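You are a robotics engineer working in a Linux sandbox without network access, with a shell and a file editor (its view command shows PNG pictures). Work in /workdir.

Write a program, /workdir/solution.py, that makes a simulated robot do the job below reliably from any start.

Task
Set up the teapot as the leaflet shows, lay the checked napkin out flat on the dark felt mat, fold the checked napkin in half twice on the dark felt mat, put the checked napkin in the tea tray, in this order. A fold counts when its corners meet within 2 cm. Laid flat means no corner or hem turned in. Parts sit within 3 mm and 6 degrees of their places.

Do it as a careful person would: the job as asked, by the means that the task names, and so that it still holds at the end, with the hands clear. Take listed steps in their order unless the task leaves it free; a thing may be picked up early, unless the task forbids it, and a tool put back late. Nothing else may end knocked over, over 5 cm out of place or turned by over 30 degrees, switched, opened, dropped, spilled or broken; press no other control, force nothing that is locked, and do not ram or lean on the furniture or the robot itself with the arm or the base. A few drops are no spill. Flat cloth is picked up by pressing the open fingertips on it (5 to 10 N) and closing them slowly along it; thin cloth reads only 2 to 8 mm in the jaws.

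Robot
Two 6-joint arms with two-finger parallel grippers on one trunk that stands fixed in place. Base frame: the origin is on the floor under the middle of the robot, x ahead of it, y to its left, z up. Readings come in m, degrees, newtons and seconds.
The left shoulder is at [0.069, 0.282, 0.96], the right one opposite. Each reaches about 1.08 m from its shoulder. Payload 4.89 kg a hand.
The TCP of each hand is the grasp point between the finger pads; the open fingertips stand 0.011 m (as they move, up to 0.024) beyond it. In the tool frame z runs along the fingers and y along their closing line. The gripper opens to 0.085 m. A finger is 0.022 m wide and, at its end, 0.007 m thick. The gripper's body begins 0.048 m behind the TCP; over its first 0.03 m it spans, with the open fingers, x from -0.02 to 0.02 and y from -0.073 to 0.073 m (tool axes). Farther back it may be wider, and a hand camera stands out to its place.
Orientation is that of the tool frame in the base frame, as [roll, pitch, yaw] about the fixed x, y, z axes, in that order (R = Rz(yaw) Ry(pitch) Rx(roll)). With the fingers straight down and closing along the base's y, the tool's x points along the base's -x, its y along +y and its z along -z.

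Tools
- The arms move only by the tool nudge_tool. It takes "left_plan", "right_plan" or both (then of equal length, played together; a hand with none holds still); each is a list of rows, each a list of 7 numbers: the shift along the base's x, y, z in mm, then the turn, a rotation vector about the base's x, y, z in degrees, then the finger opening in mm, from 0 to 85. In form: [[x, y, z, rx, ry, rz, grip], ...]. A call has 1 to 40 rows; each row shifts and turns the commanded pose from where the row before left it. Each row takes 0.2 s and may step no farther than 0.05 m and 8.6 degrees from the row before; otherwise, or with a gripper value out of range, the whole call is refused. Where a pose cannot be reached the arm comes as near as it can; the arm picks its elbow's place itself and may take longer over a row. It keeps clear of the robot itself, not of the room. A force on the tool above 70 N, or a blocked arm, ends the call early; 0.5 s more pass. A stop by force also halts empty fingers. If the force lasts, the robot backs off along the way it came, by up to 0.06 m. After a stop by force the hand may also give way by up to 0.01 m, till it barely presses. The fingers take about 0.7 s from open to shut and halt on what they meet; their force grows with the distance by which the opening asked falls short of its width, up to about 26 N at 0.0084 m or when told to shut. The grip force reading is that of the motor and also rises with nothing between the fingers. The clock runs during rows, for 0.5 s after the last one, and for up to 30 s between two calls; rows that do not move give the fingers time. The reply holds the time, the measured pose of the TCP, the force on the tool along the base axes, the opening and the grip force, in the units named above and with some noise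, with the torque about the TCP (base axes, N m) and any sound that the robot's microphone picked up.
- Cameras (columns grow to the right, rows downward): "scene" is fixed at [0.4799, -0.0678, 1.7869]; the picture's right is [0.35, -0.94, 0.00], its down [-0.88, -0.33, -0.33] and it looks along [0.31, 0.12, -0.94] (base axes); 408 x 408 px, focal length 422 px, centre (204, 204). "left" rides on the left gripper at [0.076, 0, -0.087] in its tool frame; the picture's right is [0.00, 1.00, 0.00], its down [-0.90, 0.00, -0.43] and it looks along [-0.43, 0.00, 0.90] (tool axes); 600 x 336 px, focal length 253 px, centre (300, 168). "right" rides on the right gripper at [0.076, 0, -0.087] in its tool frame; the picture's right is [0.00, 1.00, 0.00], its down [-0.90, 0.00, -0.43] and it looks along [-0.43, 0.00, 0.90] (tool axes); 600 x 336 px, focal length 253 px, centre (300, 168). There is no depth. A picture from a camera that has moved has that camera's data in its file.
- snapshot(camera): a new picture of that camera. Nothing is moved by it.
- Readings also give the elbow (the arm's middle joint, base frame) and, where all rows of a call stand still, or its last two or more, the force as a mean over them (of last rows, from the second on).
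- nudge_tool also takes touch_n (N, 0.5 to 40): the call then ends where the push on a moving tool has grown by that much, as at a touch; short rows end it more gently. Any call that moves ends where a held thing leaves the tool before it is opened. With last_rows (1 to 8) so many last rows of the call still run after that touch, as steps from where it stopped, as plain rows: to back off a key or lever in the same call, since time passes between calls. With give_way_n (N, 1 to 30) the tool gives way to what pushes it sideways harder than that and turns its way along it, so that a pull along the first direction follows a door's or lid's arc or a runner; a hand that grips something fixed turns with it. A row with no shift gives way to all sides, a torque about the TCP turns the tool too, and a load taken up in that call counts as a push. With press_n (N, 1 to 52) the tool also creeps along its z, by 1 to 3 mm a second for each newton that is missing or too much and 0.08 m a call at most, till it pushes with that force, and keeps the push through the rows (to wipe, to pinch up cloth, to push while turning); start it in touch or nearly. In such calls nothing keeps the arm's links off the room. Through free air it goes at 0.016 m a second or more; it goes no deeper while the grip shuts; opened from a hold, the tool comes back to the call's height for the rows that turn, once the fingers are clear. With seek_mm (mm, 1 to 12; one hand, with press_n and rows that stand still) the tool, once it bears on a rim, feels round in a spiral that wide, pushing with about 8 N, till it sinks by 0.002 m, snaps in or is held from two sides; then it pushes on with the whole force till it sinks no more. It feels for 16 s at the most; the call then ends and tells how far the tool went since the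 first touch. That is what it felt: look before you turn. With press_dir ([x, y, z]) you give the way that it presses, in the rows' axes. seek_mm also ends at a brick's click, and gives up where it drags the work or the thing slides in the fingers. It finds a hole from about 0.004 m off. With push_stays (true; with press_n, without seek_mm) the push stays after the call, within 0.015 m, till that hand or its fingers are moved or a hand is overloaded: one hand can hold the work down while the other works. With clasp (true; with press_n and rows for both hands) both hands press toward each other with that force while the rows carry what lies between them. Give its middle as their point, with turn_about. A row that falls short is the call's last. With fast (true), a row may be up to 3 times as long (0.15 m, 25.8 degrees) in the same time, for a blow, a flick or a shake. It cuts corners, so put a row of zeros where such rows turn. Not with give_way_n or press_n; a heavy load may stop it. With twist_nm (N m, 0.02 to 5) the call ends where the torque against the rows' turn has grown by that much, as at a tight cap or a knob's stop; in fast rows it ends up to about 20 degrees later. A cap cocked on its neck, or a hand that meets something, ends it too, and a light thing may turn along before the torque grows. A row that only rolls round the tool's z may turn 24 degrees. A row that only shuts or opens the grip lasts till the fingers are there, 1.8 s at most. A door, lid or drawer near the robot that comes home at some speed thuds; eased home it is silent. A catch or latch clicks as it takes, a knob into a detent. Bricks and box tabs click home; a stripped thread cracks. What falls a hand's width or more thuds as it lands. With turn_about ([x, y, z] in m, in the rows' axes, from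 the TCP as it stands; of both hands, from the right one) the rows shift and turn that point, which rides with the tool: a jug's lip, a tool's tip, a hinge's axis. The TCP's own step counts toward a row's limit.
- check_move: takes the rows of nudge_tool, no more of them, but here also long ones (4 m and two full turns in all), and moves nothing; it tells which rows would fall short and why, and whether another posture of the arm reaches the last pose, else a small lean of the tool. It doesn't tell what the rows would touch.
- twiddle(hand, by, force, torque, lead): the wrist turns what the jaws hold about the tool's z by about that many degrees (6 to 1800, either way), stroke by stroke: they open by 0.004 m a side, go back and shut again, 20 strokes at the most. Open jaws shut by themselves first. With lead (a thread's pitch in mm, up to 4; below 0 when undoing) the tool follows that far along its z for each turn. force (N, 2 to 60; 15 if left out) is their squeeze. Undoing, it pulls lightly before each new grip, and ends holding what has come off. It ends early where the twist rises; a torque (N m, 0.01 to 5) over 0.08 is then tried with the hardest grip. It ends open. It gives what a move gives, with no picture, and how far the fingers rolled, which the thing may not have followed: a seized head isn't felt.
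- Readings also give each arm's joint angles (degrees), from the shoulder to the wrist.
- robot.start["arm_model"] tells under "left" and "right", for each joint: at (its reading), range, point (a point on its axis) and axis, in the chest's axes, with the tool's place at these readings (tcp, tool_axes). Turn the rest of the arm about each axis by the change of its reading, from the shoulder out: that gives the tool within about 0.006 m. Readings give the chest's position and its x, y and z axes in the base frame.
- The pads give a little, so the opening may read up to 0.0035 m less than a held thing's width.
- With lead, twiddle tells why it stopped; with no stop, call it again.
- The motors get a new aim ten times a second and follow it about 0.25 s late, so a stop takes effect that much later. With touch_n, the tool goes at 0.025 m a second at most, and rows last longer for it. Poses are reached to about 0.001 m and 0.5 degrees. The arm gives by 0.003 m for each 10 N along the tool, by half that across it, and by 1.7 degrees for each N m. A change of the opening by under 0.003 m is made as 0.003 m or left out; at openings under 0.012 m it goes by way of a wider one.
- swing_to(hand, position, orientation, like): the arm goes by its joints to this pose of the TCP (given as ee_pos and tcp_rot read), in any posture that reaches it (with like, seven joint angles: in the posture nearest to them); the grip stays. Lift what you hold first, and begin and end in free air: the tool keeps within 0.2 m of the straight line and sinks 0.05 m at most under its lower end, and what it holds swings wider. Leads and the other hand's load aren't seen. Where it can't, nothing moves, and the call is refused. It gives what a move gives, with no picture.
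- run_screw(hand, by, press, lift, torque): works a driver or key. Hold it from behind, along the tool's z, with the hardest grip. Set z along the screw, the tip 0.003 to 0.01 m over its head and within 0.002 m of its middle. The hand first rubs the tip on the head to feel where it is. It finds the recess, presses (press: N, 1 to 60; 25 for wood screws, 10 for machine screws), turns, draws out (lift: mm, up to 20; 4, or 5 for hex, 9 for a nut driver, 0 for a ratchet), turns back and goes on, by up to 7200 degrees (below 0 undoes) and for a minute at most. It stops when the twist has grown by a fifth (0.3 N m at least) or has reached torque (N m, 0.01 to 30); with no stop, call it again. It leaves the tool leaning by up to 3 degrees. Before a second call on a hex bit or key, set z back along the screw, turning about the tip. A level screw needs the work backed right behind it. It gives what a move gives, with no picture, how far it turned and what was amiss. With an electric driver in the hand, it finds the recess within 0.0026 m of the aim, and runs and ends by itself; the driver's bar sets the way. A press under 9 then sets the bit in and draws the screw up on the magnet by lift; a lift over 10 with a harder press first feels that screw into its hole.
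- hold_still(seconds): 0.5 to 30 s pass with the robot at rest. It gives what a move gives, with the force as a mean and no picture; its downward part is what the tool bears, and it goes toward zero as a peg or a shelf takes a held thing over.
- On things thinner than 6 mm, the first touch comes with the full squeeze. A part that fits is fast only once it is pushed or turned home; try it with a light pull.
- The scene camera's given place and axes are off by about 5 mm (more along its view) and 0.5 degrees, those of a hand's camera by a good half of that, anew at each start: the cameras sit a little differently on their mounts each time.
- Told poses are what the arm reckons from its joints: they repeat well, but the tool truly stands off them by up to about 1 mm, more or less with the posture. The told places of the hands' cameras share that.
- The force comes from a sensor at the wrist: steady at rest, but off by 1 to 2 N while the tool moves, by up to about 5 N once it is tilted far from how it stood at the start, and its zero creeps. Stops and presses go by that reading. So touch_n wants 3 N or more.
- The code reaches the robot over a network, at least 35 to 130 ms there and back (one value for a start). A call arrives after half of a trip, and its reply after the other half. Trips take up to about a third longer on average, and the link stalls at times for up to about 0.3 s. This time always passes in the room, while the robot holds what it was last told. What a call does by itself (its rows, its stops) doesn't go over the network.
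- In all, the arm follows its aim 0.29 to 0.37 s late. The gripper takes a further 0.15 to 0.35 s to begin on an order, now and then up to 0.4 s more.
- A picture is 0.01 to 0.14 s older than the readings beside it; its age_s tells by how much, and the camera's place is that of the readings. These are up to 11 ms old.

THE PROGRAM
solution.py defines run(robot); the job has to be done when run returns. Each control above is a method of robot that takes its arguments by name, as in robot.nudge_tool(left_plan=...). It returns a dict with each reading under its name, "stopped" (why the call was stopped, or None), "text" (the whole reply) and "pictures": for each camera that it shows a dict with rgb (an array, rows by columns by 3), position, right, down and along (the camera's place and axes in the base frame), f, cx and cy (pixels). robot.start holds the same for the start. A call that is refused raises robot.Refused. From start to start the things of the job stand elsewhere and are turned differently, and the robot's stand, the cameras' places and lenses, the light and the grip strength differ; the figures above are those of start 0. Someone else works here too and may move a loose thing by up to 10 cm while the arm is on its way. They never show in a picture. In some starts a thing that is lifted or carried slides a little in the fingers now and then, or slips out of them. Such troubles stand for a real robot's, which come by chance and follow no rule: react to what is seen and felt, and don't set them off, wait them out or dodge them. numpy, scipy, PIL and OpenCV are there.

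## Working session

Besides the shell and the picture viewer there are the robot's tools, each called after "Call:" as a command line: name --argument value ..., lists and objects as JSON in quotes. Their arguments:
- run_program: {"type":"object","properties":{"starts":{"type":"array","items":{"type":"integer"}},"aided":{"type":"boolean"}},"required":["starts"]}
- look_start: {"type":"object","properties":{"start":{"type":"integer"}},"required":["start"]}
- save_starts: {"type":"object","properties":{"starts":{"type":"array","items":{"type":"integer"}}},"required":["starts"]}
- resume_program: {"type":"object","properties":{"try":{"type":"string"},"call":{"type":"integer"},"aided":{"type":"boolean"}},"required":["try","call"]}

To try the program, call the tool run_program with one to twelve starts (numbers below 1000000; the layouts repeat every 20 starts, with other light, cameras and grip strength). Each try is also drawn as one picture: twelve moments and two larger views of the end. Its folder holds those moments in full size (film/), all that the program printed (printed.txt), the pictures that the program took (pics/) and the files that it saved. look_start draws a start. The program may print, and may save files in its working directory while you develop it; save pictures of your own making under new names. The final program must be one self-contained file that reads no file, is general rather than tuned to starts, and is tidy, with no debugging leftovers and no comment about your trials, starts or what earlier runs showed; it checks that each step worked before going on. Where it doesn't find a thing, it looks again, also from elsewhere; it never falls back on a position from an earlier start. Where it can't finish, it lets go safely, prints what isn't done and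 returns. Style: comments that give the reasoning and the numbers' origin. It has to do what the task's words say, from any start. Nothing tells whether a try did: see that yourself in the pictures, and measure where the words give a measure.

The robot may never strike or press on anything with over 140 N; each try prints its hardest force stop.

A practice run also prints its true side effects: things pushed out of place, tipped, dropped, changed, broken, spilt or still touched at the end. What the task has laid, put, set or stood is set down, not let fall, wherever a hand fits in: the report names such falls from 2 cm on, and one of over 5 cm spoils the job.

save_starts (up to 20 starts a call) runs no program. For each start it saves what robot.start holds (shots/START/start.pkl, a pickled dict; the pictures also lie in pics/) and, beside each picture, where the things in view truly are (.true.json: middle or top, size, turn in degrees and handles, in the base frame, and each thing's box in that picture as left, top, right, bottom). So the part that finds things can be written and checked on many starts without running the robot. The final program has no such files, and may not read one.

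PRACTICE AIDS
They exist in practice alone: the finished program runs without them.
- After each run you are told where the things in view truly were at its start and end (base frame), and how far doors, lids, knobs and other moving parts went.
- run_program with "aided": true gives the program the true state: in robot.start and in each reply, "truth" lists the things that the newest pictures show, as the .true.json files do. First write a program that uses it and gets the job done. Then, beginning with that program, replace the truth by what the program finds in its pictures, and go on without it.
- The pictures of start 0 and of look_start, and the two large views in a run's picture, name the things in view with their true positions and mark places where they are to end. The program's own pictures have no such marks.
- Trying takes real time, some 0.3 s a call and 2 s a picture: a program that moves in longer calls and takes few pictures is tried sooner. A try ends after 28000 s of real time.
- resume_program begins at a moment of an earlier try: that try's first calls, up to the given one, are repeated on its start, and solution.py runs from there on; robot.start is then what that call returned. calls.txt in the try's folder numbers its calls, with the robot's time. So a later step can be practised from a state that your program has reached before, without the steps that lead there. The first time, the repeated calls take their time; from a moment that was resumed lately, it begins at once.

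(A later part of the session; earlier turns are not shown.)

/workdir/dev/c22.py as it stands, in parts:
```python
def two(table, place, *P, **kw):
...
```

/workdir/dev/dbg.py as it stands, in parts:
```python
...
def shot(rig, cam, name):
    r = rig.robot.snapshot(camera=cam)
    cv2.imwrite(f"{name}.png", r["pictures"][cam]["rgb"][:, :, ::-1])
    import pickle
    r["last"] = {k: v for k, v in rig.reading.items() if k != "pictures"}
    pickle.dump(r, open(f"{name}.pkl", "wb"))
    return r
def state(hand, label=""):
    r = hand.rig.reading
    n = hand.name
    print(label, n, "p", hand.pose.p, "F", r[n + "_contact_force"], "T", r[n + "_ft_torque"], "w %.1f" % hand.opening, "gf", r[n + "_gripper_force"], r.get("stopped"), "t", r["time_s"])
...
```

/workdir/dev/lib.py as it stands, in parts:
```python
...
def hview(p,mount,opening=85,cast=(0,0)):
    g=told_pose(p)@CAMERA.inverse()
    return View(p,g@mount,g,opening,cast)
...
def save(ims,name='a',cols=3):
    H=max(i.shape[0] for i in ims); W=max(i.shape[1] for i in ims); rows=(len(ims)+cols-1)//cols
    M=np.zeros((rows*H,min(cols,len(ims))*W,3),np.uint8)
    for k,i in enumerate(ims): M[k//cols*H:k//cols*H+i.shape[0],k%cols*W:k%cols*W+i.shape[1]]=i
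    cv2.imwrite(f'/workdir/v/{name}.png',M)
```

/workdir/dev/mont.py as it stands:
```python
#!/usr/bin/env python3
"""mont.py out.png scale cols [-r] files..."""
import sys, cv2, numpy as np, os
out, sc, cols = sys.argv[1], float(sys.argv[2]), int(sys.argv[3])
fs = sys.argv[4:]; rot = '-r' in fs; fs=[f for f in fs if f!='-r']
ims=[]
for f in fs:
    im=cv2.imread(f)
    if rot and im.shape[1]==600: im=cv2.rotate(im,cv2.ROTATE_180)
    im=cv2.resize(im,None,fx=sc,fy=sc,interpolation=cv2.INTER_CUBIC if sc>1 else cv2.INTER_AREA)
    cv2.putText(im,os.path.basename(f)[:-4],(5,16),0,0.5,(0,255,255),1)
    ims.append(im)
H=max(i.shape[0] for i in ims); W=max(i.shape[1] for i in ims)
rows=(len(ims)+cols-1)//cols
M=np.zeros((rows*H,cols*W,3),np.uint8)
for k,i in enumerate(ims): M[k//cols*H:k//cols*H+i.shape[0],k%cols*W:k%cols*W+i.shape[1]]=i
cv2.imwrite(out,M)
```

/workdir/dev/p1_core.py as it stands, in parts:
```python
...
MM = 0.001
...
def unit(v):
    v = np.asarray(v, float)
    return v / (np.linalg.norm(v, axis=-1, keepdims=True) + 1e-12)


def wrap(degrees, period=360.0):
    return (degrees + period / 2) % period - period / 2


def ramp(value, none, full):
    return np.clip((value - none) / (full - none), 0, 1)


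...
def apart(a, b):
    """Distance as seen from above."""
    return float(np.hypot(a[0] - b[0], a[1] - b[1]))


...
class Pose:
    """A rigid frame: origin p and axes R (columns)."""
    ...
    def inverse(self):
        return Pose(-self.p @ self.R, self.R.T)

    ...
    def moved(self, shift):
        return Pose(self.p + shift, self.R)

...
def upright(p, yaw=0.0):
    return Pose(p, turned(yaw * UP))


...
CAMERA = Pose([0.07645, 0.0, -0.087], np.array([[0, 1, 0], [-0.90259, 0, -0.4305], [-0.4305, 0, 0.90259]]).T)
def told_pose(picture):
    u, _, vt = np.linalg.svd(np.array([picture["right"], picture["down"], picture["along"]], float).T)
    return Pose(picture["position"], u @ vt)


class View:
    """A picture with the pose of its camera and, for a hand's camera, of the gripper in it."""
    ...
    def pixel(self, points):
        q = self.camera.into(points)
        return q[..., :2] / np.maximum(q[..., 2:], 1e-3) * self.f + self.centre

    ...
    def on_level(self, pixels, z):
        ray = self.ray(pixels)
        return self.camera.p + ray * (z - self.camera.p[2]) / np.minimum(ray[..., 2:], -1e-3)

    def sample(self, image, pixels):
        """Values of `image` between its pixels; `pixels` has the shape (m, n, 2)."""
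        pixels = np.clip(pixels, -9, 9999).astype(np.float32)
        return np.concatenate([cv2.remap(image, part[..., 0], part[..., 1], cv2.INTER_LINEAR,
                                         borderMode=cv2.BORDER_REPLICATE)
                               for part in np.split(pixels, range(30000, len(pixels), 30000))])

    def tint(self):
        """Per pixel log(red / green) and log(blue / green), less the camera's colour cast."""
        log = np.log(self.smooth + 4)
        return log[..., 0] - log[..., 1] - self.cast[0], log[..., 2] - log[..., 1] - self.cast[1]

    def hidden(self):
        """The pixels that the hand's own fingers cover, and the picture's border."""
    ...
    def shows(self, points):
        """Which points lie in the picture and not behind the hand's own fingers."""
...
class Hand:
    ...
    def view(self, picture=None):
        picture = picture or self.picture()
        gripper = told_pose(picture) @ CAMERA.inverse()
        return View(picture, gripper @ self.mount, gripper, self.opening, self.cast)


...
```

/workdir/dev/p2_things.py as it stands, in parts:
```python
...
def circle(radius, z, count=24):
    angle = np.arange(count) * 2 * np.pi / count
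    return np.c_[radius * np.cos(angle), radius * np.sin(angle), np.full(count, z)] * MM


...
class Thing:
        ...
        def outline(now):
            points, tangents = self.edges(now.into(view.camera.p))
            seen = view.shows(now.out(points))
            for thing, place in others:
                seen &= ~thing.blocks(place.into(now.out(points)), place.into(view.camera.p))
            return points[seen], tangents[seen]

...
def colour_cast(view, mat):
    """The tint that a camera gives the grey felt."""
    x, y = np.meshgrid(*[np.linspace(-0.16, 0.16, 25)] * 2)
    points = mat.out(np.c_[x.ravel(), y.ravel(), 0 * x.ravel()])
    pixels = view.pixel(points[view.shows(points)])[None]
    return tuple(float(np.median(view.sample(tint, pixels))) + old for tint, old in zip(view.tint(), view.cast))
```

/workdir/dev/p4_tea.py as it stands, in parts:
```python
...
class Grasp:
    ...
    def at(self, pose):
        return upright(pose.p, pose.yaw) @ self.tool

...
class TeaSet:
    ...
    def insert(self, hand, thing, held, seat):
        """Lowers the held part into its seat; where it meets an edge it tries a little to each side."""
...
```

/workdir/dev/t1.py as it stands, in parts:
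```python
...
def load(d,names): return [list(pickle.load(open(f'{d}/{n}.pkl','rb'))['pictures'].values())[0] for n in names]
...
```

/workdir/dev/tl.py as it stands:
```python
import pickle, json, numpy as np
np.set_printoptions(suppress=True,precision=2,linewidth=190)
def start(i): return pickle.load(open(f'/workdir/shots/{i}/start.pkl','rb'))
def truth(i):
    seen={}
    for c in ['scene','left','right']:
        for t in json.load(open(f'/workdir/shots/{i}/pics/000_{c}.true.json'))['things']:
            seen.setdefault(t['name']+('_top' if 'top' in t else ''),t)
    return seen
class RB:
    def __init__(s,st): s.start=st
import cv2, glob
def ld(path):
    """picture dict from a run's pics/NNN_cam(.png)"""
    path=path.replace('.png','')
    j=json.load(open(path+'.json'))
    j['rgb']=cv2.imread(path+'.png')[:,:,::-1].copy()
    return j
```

View /workdir/v/a.png

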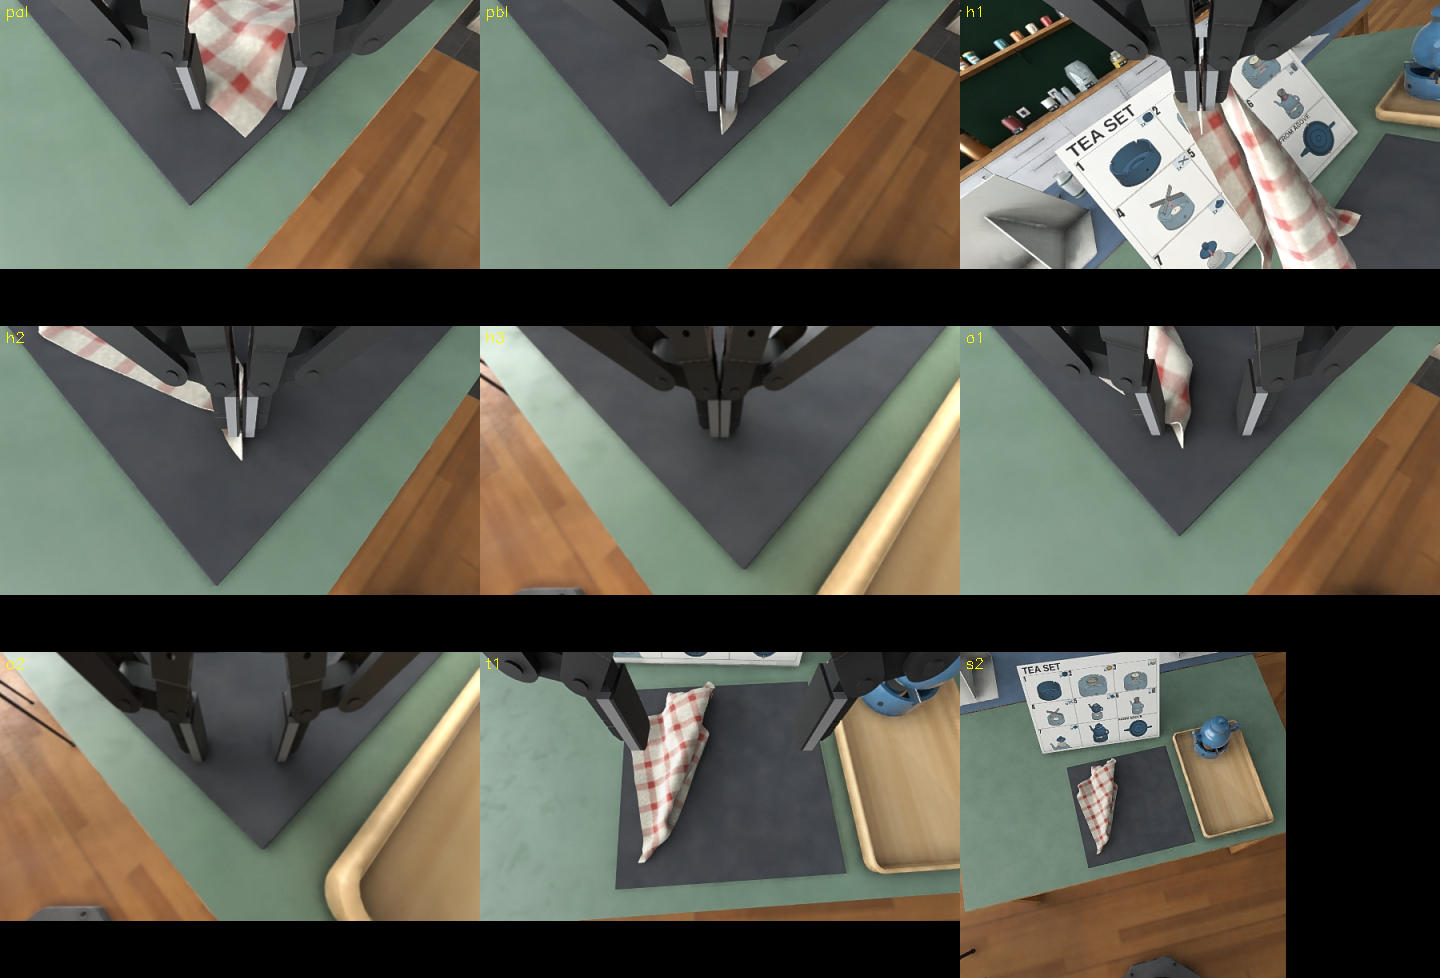

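```bash
cd /workdir/runs/033_start1; python ../../dev/mont.py /workdir/v/a.png 1.1 2 -r par.png pbr.png pal.png pbl.png; sed -n 270,285p calls.txt
```

```text
270 483.4 s snapshot
271 484.4 s hold_still
272 484.5 s snapshot
273 486.4 s nudge_tool
274 489.8 s nudge_tool
275 491.3 s nudge_tool
276 492.2 s nudge_tool
277 492.3 s snapshot
278 492.4 s snapshot
279 497.7 s nudge_tool
280 498.8 s nudge_tool
281 500.5 s nudge_tool
282 500.6 s snapshot
283 500.6 s snapshot
284 502.2 s nudge_tool
285 506.9 s nudge_tool
```

View /workdir/v/a.png

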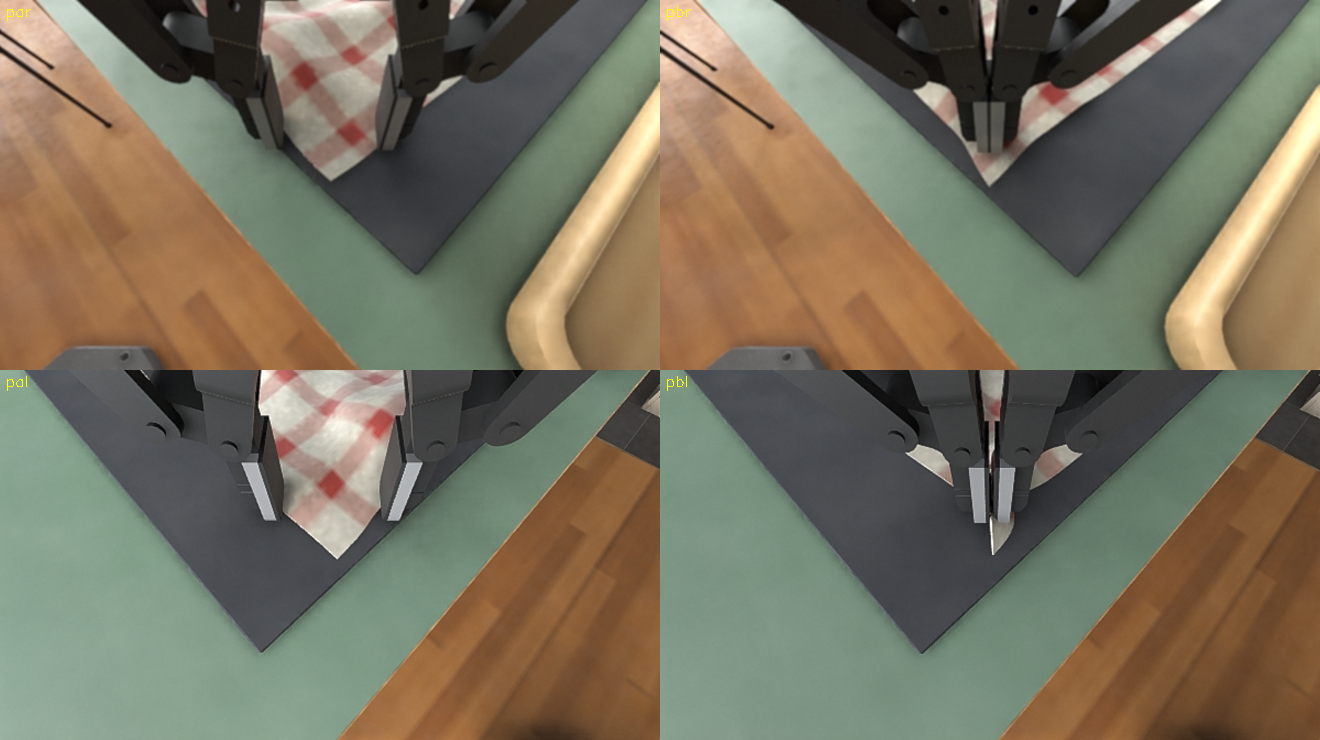

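```bash
cd /workdir/dev; cat > cv.py <<'EOF'
from lib import *
def S(run):
    return pickle.load(open(f'/workdir/runs/{run}/state.pkl','rb'))
def pv(path, state):
    """view + truth from a shot() pickle"""
    r = pickle.load(open('/workdir/runs/'+path+'.pkl','rb')); cam, p = next(iter(r['pictures'].items()))
    t = [x for x in r.get('truth') or [] if x['name']=='checked napkin']
    if cam=='scene':
        v = View(p, told_pose(p).moved(state['shift']), cast=state['cast'])
    else:
        mp, mR, cast, level, grip = state['hands'][cam]
        v = hview(p, Pose(mp,mR), r['last'][cam+'_grip_width']*1000, cast)
    return v, (t[0] if t else None)
def ortho(v, c, half, z, res=1.0, img=None):
    s = np.arange(-half, half, res)*MM
    X, Y = np.meshgrid(-s, -s, indexing='ij')
    P = np.dstack([c[0]+X, c[1]+Y, 0*X+z])
    return v.sample(v.rgb if img is None else img, v.pixel(P))
EOF
cat > /tmp/a.py <<'EOF'
import sys; sys.path.insert(0,'/workdir/dev')
from cv import *
s=S('009_start1')
ims=[]
for n,c in (('018_start1/t1',(0.79,-0.03)),('033_start1/t1',(0.83,0.03)),('011_start1/t1',(0.79,0.015))):
    try:
        v,t=pv(n,s)
    except Exception as e: print(e); continue
    im=ortho(v,c,200,0.745,0.6)[:,:,::-1].copy()
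    for k,p in enumerate(t['own_corners']):
        q=v.on_level(v.pixel(np.array(p)),0.745)
        cv2.circle(im,(int((c[1]-q[1]+0.2)/0.0006),int((c[0]-q[0]+0.2)/0.0006)),9,(255,0,0),1)
    ims.append(im)
save(ims,'a',3)
EOF
python /tmp/a.py; ls /workdir/runs/011_start1
```

```text
calls.txt
film
film.png
pics
printed.txt
r1.pkl
r1.png
r2.pkl
r2.png
s0.pkl
s0.png
solution.py
t1.pkl
t1.png
```

View /workdir/v/a.png

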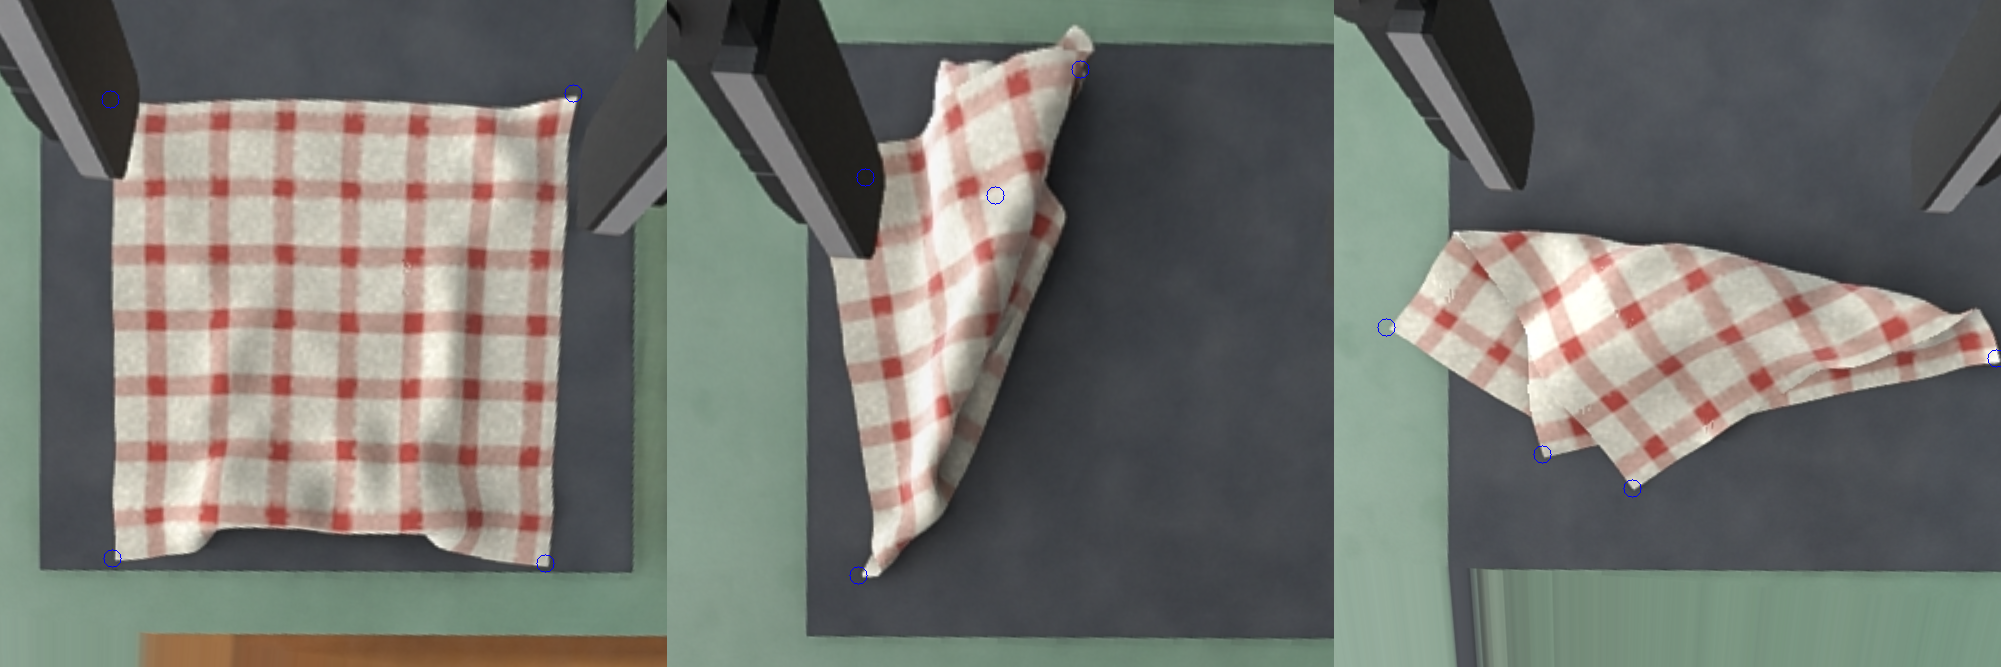

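```bash
cd /workdir/dev; cat > /tmp/a.py <<'EOF'
import sys; sys.path.insert(0,'/workdir/dev')
from cv import *
s=S('009_start1')
v,t=pv('018_start1/t1',s)
r,b=v.tint(); L=v.smooth.mean(2)
R=ortho(v,(0.79,-0.03),200,0.745,1.0,r.astype(np.float32)); B=ortho(v,(0.79,-0.03),200,0.745,1.0,b.astype(np.float32)); LL=ortho(v,(0.79,-0.03),200,0.745,1.0,L)
print(s['hands']['left'][2])
row=172
for x in range(60,345,3): print(x, round(float(R[row,x]),2), round(float(B[row,x]),2), int(LL[row,x]), end=' | ')
print()
row=152
for x in range(60,145,2): print(x, round(float(R[row,x]),2), round(float(B[row,x]),2), int(LL[row,x]), end=' | ')
print(); print('table', R[360,200],B[360,200],LL[360,200])
# table and cloth tints over the starts
for i in range(0,20):
    st=start(i); p=st['pictures']['left']; v=View(p,told_pose(p)); r,b=v.tint(); L=v.smooth.mean(2)
    tr=truth(i); m=np.array(tr['dark felt mat_top']['top']); n=np.array(tr['checked napkin']['centre'] if 'centre' in tr['checked napkin'] else tr['checked napkin']['middle'])
    def med(P):
        P=np.array(P); ok=v.shows(P); px=v.pixel(P[ok])[None]
        return np.array([np.median(v.sample(x.astype(np.float32),px)) for x in (r,b,L)]) if ok.any() else np.full(3,np.nan)
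    f=med([m+(x,y,0) for x in np.linspace(-.15,.15,9) for y in np.linspace(0,.16,9)]); g=med([(x,y,0.74) for x in (0.63,0.64,0.65) for y in np.linspace(0.1,0.5,19)])
    P=np.array([n+(x,y,0) for x in np.linspace(-.04,.04,25) for y in np.linspace(-.04,.04,25)]); px=v.pixel(P)[None]
    rr=v.sample(r.astype(np.float32),px).ravel(); bb=v.sample(b.astype(np.float32),px).ravel(); ll=v.sample(L,px).ravel()
    print(i,'felt',f,'table',g-f*[1,1,0],'cloth r',np.percentile(rr,[2,25,90])-f[0],'b',np.percentile(bb,[2,50,98])-f[1],'L',np.percentile(ll,[2,50,98]))
EOF
python /tmp/a.py
```

```text
(-0.044278308749198914, 0.06095818057656288)
60 0.01 0.01 76 | 63 0.01 -0.0 74 | 66 0.02 -0.07 91 | 69 0.05 -0.12 187 | 72 0.05 -0.13 187 | 75 0.05 -0.13 188 | 78 0.06 -0.13 192 | 81 0.06 -0.13 195 | 84 0.07 -0.13 191 | 87 0.13 -0.14 174 | 90 0.21 -0.14 157 | 93 0.22 -0.13 156 | 96 0.21 -0.14 160 | 99 0.13 -0.13 181 | 102 0.07 -0.13 201 | 105 0.06 -0.13 206 | 108 0.06 -0.13 200 | 111 0.06 -0.13 202 | 114 0.06 -0.13 201 | 117 0.06 -0.13 201 | 120 0.06 -0.13 197 | 123 0.06 -0.13 197 | 126 0.12 -0.13 181 | 129 0.2 -0.14 157 | 132 0.22 -0.14 155 | 135 0.2 -0.14 157 | 138 0.11 -0.13 186 | 141 0.06 -0.13 196 | 144 0.06 -0.13 200 | 147 0.06 -0.13 203 | 150 0.06 -0.13 198 | 153 0.06 -0.13 194 | 156 0.06 -0.13 189 | 159 0.06 -0.13 189 | 162 0.08 -0.14 188 | 165 0.16 -0.14 163 | 168 0.22 -0.14 152 | 171 0.22 -0.15 147 | 174 0.19 -0.14 147 | 177 0.1 -0.13 176 | 180 0.06 -0.13 189 | 183 0.05 -0.14 184 | 186 0.05 -0.13 190 | 189 0.05 -0.13 189 | 192 0.05 -0.13 186 | 195 0.06 -0.13 188 | 198 0.06 -0.13 192 | 201 0.07 -0.13 190 | 204 0.14 -0.13 175 | 207 0.21 -0.14 162 | 210 0.22 -0.13 163 | 213 0.18 -0.14 166 | 216 0.1 -0.13 188 | 219 0.06 -0.13 193 | 222 0.05 -0.13 195 | 225 0.06 -0.13 197 | 228 0.06 -0.13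 200 | 231 0.06 -0.13 205 | 234 0.05 -0.13 201 | 237 0.05 -0.13 204 | 240 0.07 -0.12 200 | 243 0.15 -0.13 174 | 246 0.21 -0.12 166 | 249 0.22 -0.13 169 | 252 0.19 -0.13 175 | 255 0.1 -0.13 210 | 258 0.06 -0.13 227 | 261 0.06 -0.13 220 | 264 0.06 -0.13 216 | 267 0.06 -0.13 202 | 270 0.05 -0.13 188 | 273 0.05 -0.13 175 | 276 0.05 -0.13 154 | 279 0.1 -0.14 141 | 282 0.2 -0.14 123 | 285 0.23 -0.15 120 | 288 0.2 -0.15 124 | 291 0.1 -0.14 158 | 294 0.06 -0.13 175 | 297 0.05 -0.13 180 | 300 0.06 -0.13 181 | 303 0.05 -0.13 186 | 306 0.05 -0.13 188 | 309 0.05 -0.13 182 | 312 0.05 -0.13 188 | 315 0.08 -0.13 187 | 318 0.16 -0.13 162 | 321 0.21 -0.14 148 | 324 0.21 -0.14 147 | 327 0.18 -0.14 152 | 330 0.09 -0.13 180 | 333 0.05 -0.13 180 | 336 0.05 -0.11 161 | 339 0.02 -0.05 76 | 342 -0.0 -0.02 77 | 
60 0.01 0.01 75 | 62 0.01 0.0 76 | 64 0.04 -0.01 75 | 66 0.14 -0.07 90 | 68 0.18 -0.11 148 | 70 0.21 -0.13 164 | 72 0.22 -0.13 162 | 74 0.22 -0.13 162 | 76 0.22 -0.14 159 | 78 0.22 -0.14 158 | 80 0.22 -0.13 160 | 82 0.22 -0.14 161 | 84 0.24 -0.14 161 | 86 0.38 -0.14 143 | 88 0.67 -0.15 107 | 90 0.83 -0.15 100 | 92 0.85 -0.14 100 | 94 0.84 -0.14 101 | 96 0.8 -0.15 101 | 98 0.59 -0.15 116 | 100 0.33 -0.14 152 | 102 0.23 -0.13 168 | 104 0.22 -0.13 167 | 106 0.22 -0.13 165 | 108 0.22 -0.13 166 | 110 0.22 -0.14 166 | 112 0.22 -0.14 164 | 114 0.22 -0.14 162 | 116 0.22 -0.14 161 | 118 0.22 -0.14 159 | 120 0.22 -0.14 157 | 122 0.24 -0.14 156 | 124 0.32 -0.14 145 | 126 0.53 -0.16 114 | 128 0.75 -0.16 97 | 130 0.83 -0.16 93 | 132 0.84 -0.15 94 | 134 0.83 -0.15 93 | 136 0.64 -0.15 104 | 138 0.37 -0.14 139 | 140 0.25 -0.13 158 | 142 0.22 -0.13 160 | 144 0.22 -0.14 157 | 
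table -0.15580828 -0.19660002 125.20858
0 felt [-0.05  0.04 85.8 ] table [ -0.13  -0.18 155.88] cloth r [0.05 0.08 0.27] b [-0.19 -0.13 -0.06] L [ 83.09 181.64 251.05]
1 felt [-0.04  0.06 71.41] table [ -0.13  -0.18 134.72] cloth r [0.05 0.08 0.33] b [-0.17 -0.13 -0.07] L [ 37.87 146.49 249.76]
2 felt [-0.01  0.01 69.14] table [ -0.14  -0.18 129.  ] cloth r [-0.07  0.08  0.27] b [-0.2  -0.14 -0.09] L [ 39.48 107.08 206.77]
3 felt [-0.02  0.02 69.24] table [ -0.13  -0.17 129.89] cloth r [0.05 0.09 0.25] b [-0.17 -0.12 -0.06] L [ 64.82 146.27 226.9 ]
4 felt [-0.03  0.01 79.82] table [ -0.13  -0.18 147.89] cloth r [0.04 0.08 0.35] b [-0.18 -0.13 -0.04] L [ 73.38 170.1  250.41]
5 felt [-0.06  0.05 82.07] table [ -0.12  -0.17 156.8 ] cloth r [-0.01  0.09  0.31] b [-0.2  -0.13 -0.08] L [ 38.03 143.7  247.11]
6 felt [-0.03  0.04 87.43] table [ -0.13  -0.17 153.9 ] cloth r [0.03 0.07 0.24] b [-0.17 -0.12 -0.05] L [ 43.24 160.77 253.36]
7 felt [-0.04  0.04 65.81] table [ -0.14  -0.18 127.34] cloth r [-0.12  0.08  0.24] b [-0.19 -0.12 -0.07] L [ 54.91 154.96 223.24]
8 felt [-0.02  0.03 76.41] table [ -0.13  -0.18 140.16] cloth r [0.02 0.07 0.33] b [-0.19 -0.13 -0.08] L [ 70.67 149.23 243.81]
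9 felt [-0.03  0.02 82.17] table [ -0.12  -0.17 149.88] cloth r [0.04 0.08 0.27] b [-0.17 -0.12 -0.08] L [ 62.65 135.89 231.94]
10 felt [-0.06  0.06 68.73] table [ -0.11  -0.17 137.15] cloth r [0.05 0.09 0.34] b [-0.18 -0.14 -0.11] L [ 39.58 104.87 190.95]
11 felt [-0.05  0.06 73.41] table [ -0.13  -0.17 136.48] cloth r [0.05 0.1  0.25] b [-0.18 -0.13 -0.07] L [ 59.97 144.75 226.89]
12 felt [-0.05  0.04 72.41] table [ -0.13  -0.18 138.42] cloth r [0.04 0.08 0.29] b [-0.18 -0.13 -0.09] L [ 41.63 142.93 241.79]
13 felt [ 0.    0.03 80.92] table [ -0.13  -0.17 149.75] cloth r [0.03 0.07 0.26] b [-0.17 -0.12 -0.07] L [ 41.32 107.12 234.87]
14 felt [-0.01  0.02 81.77] table [ -0.14  -0.17 148.49] cloth r [0.04 0.07 0.28] b [-0.17 -0.12 -0.09] L [ 54.6  131.46 237.53]
15 felt [-0.07  0.06 73.09] table [ -0.14  -0.18 132.94] cloth r [0.05 0.09 0.26] b [-0.17 -0.13 -0.08] L [ 53.3  135.88 246.48]
16 felt [-0.03  0.06 74.55] table [ -0.13  -0.18 138.07] cloth r [0.06 0.1  0.31] b [-0.18 -0.13 -0.09] L [ 43.34 133.85 222.05]
17 felt [-0.14  0.08 78.98] table [ -0.13  -0.18 152.01] cloth r [0.03 0.11 0.29] b [-0.19 -0.12 -0.08] L [ 60.93 164.65 254.21]
18 felt [-0.07  0.05 75.65] table [ -0.13  -0.18 140.66] cloth r [-0.13  0.08  0.31] b [-0.2  -0.13 -0.07] L [ 42.78 180.36 251.7 ]
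19 felt [-0.02  0.   73.67] table [ -0.14  -0.17 130.39] cloth r [0.04 0.08 0.29] b [-0.19 -0.13 -0.08] L [ 35.47 140.05 230.69]
```

```bash
cd /workdir/dev; cat > p5_sheet.py <<'EOF'


# ---------------------------------------------------------------- seeing the napkin
# Measured on the napkin lying flat: a 278 mm square with seven stripes each way, 12 mm wide.
# The outer stripes run 14 mm from two neighbouring hems and 25 mm from the other two.

NAPKIN = 278 * MM
MARGINS = (14.3, 25.5)


class Corner:
    """A point of the outline; `inward` halves its angle. `score` (up to 1) tells how well the
    stripes there fit a true corner, and `even` whether both its hems have the same margin:
    going round the napkin, even and uneven corners take turns."""

    def __init__(self, p, inward, score=0.0, even=None):
        self.p, self.inward, self.score, self.even = p, inward, score, even

    @property
    def true(self):
        return self.score > 0.75


def corner_patterns(steps):
    """How red a corner is along its two hems, for each pair of margins and small errors in them."""
    def stripes(margin):
        return ramp(np.abs(wrap(steps - margin, NAPKIN / MM / 7)), 8, 4)

    patterns, evens = [], []
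    for a, b, off_a, off_b in itertools.product(MARGINS, MARGINS, (-2.5, 0, 2.5), (-2.5, 0, 2.5)):
        pattern = np.add.outer(stripes(a + off_a), stripes(b + off_b)).ravel()
        patterns.append(unit(pattern - pattern.mean()))
        evens.append(a == b)
    return np.array(patterns), evens


class Sheet:
    """The napkin in one picture, redrawn in 1 mm cells as seen from straight above."""

    STEPS = np.arange(3, 37, 1.5)
    PATTERNS, EVENS = corner_patterns(STEPS)

    def __init__(self, view, low, high, z):
        self.view, self.low, self.z = view, np.array(low[:2]), z
        x, y = np.meshgrid(np.arange(low[0], high[0], MM), np.arange(low[1], high[1], MM), indexing="ij")
        pixels = view.pixel(np.dstack([x, y, np.full(x.shape, z)]))
        # Tints (red, blue) against the felt: cream (0.06, -0.13), stripe (0.22, -0.14), table
        # (-0.14, -0.18), tray (0.21, -0.35). Glare washes them out, but only the cloth glares in red.
        red, blue = view.tint()
        fit = np.maximum(ramp(red - blue, 0.07, 0.19) * ramp(blue, -0.29, -0.21),
                         ramp(view.smooth[..., 0], 215, 235) * ramp(blue, -0.2, -0.12) * ramp(red, -0.08, -0.03))
        blind = cv2.dilate(view.hidden().astype(np.uint8), np.ones((5, 5)))
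        self.blind = view.sample(blind, pixels) > 0
        self.red = np.clip(view.sample(red.astype(np.float32), pixels), 0.06, 0.4)
        cloth = (view.sample(fit.astype(np.float32), pixels) > 0.5) & ~self.blind
        cloth = ndimage.binary_fill_holes(ndimage.binary_closing(ndimage.binary_opening(cloth), iterations=2))
        labels, count = ndimage.label(cloth)
        crossings = np.bincount(labels[self.red > 0.35], minlength=count + 1)[1:]
        self.found = count > 0 and crossings.max() > 30
        self.mask = labels == (crossings.argmax() + 1 if self.found else -1)
        if self.found:
            line = max(cv2.findContours(self.mask.astype(np.uint8), cv2.RETR_EXTERNAL, cv2.CHAIN_APPROX_NONE)[0], key=len)
            self.outline = self.points(line[:, 0, ::-1])
            self.middle = self.points(np.argwhere(self.mask)).mean(0)
            self.share = self.mask.sum() * MM ** 2 / NAPKIN ** 2
            unseen = ndimage.binary_dilation(np.pad(self.blind[1:-1, 1:-1], 1, constant_values=True), iterations=3)
            self.cut = unseen[line[:, 0, 1], line[:, 0, 0]]

    def points(self, cells):
        return np.c_[self.low + cells * MM, np.full(len(cells), self.z)]

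    def values(self, image, points):
        return ndimage.map_coordinates(image.astype(np.float32), ((points[..., :2] - self.low) / MM).T, order=1).T

    def corners(self):
        """The outline's sharp outward bends, the likeliest true corner first."""
        run = np.r_[0, np.cumsum(np.linalg.norm(np.diff(self.outline, axis=0), axis=1))]
        index = np.searchsorted(run, np.arange(0, run[-1], MM))
        line, cut = ndimage.gaussian_filter1d(self.outline[index], 1.0, axis=0, mode="wrap"), self.cut[index]
        back, ahead = unit(np.roll(line, 14, 0) - line), unit(np.roll(line, -14, 0) - line)
        sharp = (back * ahead).sum(1)
        peaks = (sharp == ndimage.maximum_filter1d(sharp, 21, mode="wrap")) & (sharp > -0.65)
        found = []
        for peak in np.flatnonzero(peaks & ~ndimage.maximum_filter1d(cut, 25, mode="wrap")):
            inward = unit(back[peak] + ahead[peak])
            if self.values(self.mask, line[peak, None] + 4 * MM * inward)[0] < 0.5:
                continue
            best = Corner(line[peak], inward)
            for length in (16, 28):  # a hem may soon vanish under another layer
                sides = [line.take(peak + way * np.arange(4, length), axis=0, mode="wrap") for way in (-1, 1)]
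                hems = [unit(side[-4:].mean(0) - side[:4].mean(0)) for side in sides]
                if abs(hems[0] @ hems[1]) > 0.45:
                    continue
                back_to_tip = np.linalg.lstsq(np.c_[hems[0], -hems[1]], sides[1].mean(0) - sides[0].mean(0), rcond=None)[0]
                tip = sides[0].mean(0) + back_to_tip[0] * hems[0]
                patch = tip + MM * (self.STEPS[:, None, None] * hems[0] + self.STEPS[None, :, None] * hems[1])
                red = (self.values(self.red, patch) * self.values(self.mask, patch)).ravel()
                scores = self.PATTERNS @ unit(red - red.mean()) - 20 * max(apart(tip, line[peak]) - 3 * MM, 0)
                if scores.max() > best.score:
                    best = Corner(tip, unit(hems[0] + hems[1]), scores.max(), self.EVENS[scores.argmax()])
            found.append(best)
        return sorted(found, key=lambda corner: -corner.score)

    def box(self):
        """The tightest rectangle round the outline: its frame, with x along the shorter side,
        and its half sides."""
        middle, sides, angle = cv2.minAreaRect((self.outline[:, :2] / MM).astype(np.float32))
        return upright(at(np.array(middle) * MM, self.z), angle + 90 * (sides[0] > sides[1])), np.sort(sides) * MM / 2
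EOF
cat >> cv.py <<'EOF'
def show(sh, t=None, sc=1.0, half=200, label=''):
    v=sh.view; c=sh.middle if sh.found else at(sh.low+0.2,sh.z)
    im=ortho(v,c,half,sh.z,1/sc)[:,:,::-1].copy()
    def px(q): return (int((c[1]-q[1]+half*MM)/MM*sc),int((c[0]-q[0]+half*MM)/MM*sc))
    if sh.found:
        for p,cut in zip(sh.outline[::2],sh.cut[::2]): cv2.circle(im,px(p),0,(0,0,255) if cut else (255,255,0),-1)
        for k in sh.corners():
            col=(0,255,0) if k.true else (0,255,255)
            cv2.line(im,px(k.p),px(k.p-0.015*k.inward),col,2 if k.true else 1)
            if k.score>0.4: cv2.putText(im,'%d%s'%(k.score*100,'e' if k.even else 'u'),px(k.p-0.02*k.inward+(0,0.015,0)),0,0.45,col,1)
    if t:
        for k,p in enumerate(t['own_corners']):
            q=v.on_level(v.pixel(np.array(p)),sh.z); cv2.circle(im,px(q),7,(255,0,0),1); cv2.putText(im,str(k),px(q+(-0.012,-0.008,0)),0,0.4,(255,0,0),1)
    cv2.putText(im,label,(4,14),0,0.5,(0,0,255),1)
    return im
EOF
cat > /tmp/a.py <<'EOF'
import sys,time; sys.path.insert(0,'/workdir/dev')
from cv import *
ims=[]
for i in range(0,20):
    st=start(i); p=st['pictures']['left']; tr=truth(i); m=np.array(tr['dark felt mat_top']['top'])
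    v=View(p,told_pose(p),told_pose(p)@CAMERA.inverse()); v.cast=colour_cast(v,upright(m))
    t0=time.time()
    sh=Sheet(v,(0.615,m[1]-0.2),(1.07,m[1]+0.6),0.743)
    ims.append(show(sh,tr['checked napkin'],1.1,160,str(i)))
print(time.time()-t0)
save(ims,'a',5)
EOF
python /tmp/a.py
```

```text
0.11655688285827637
```

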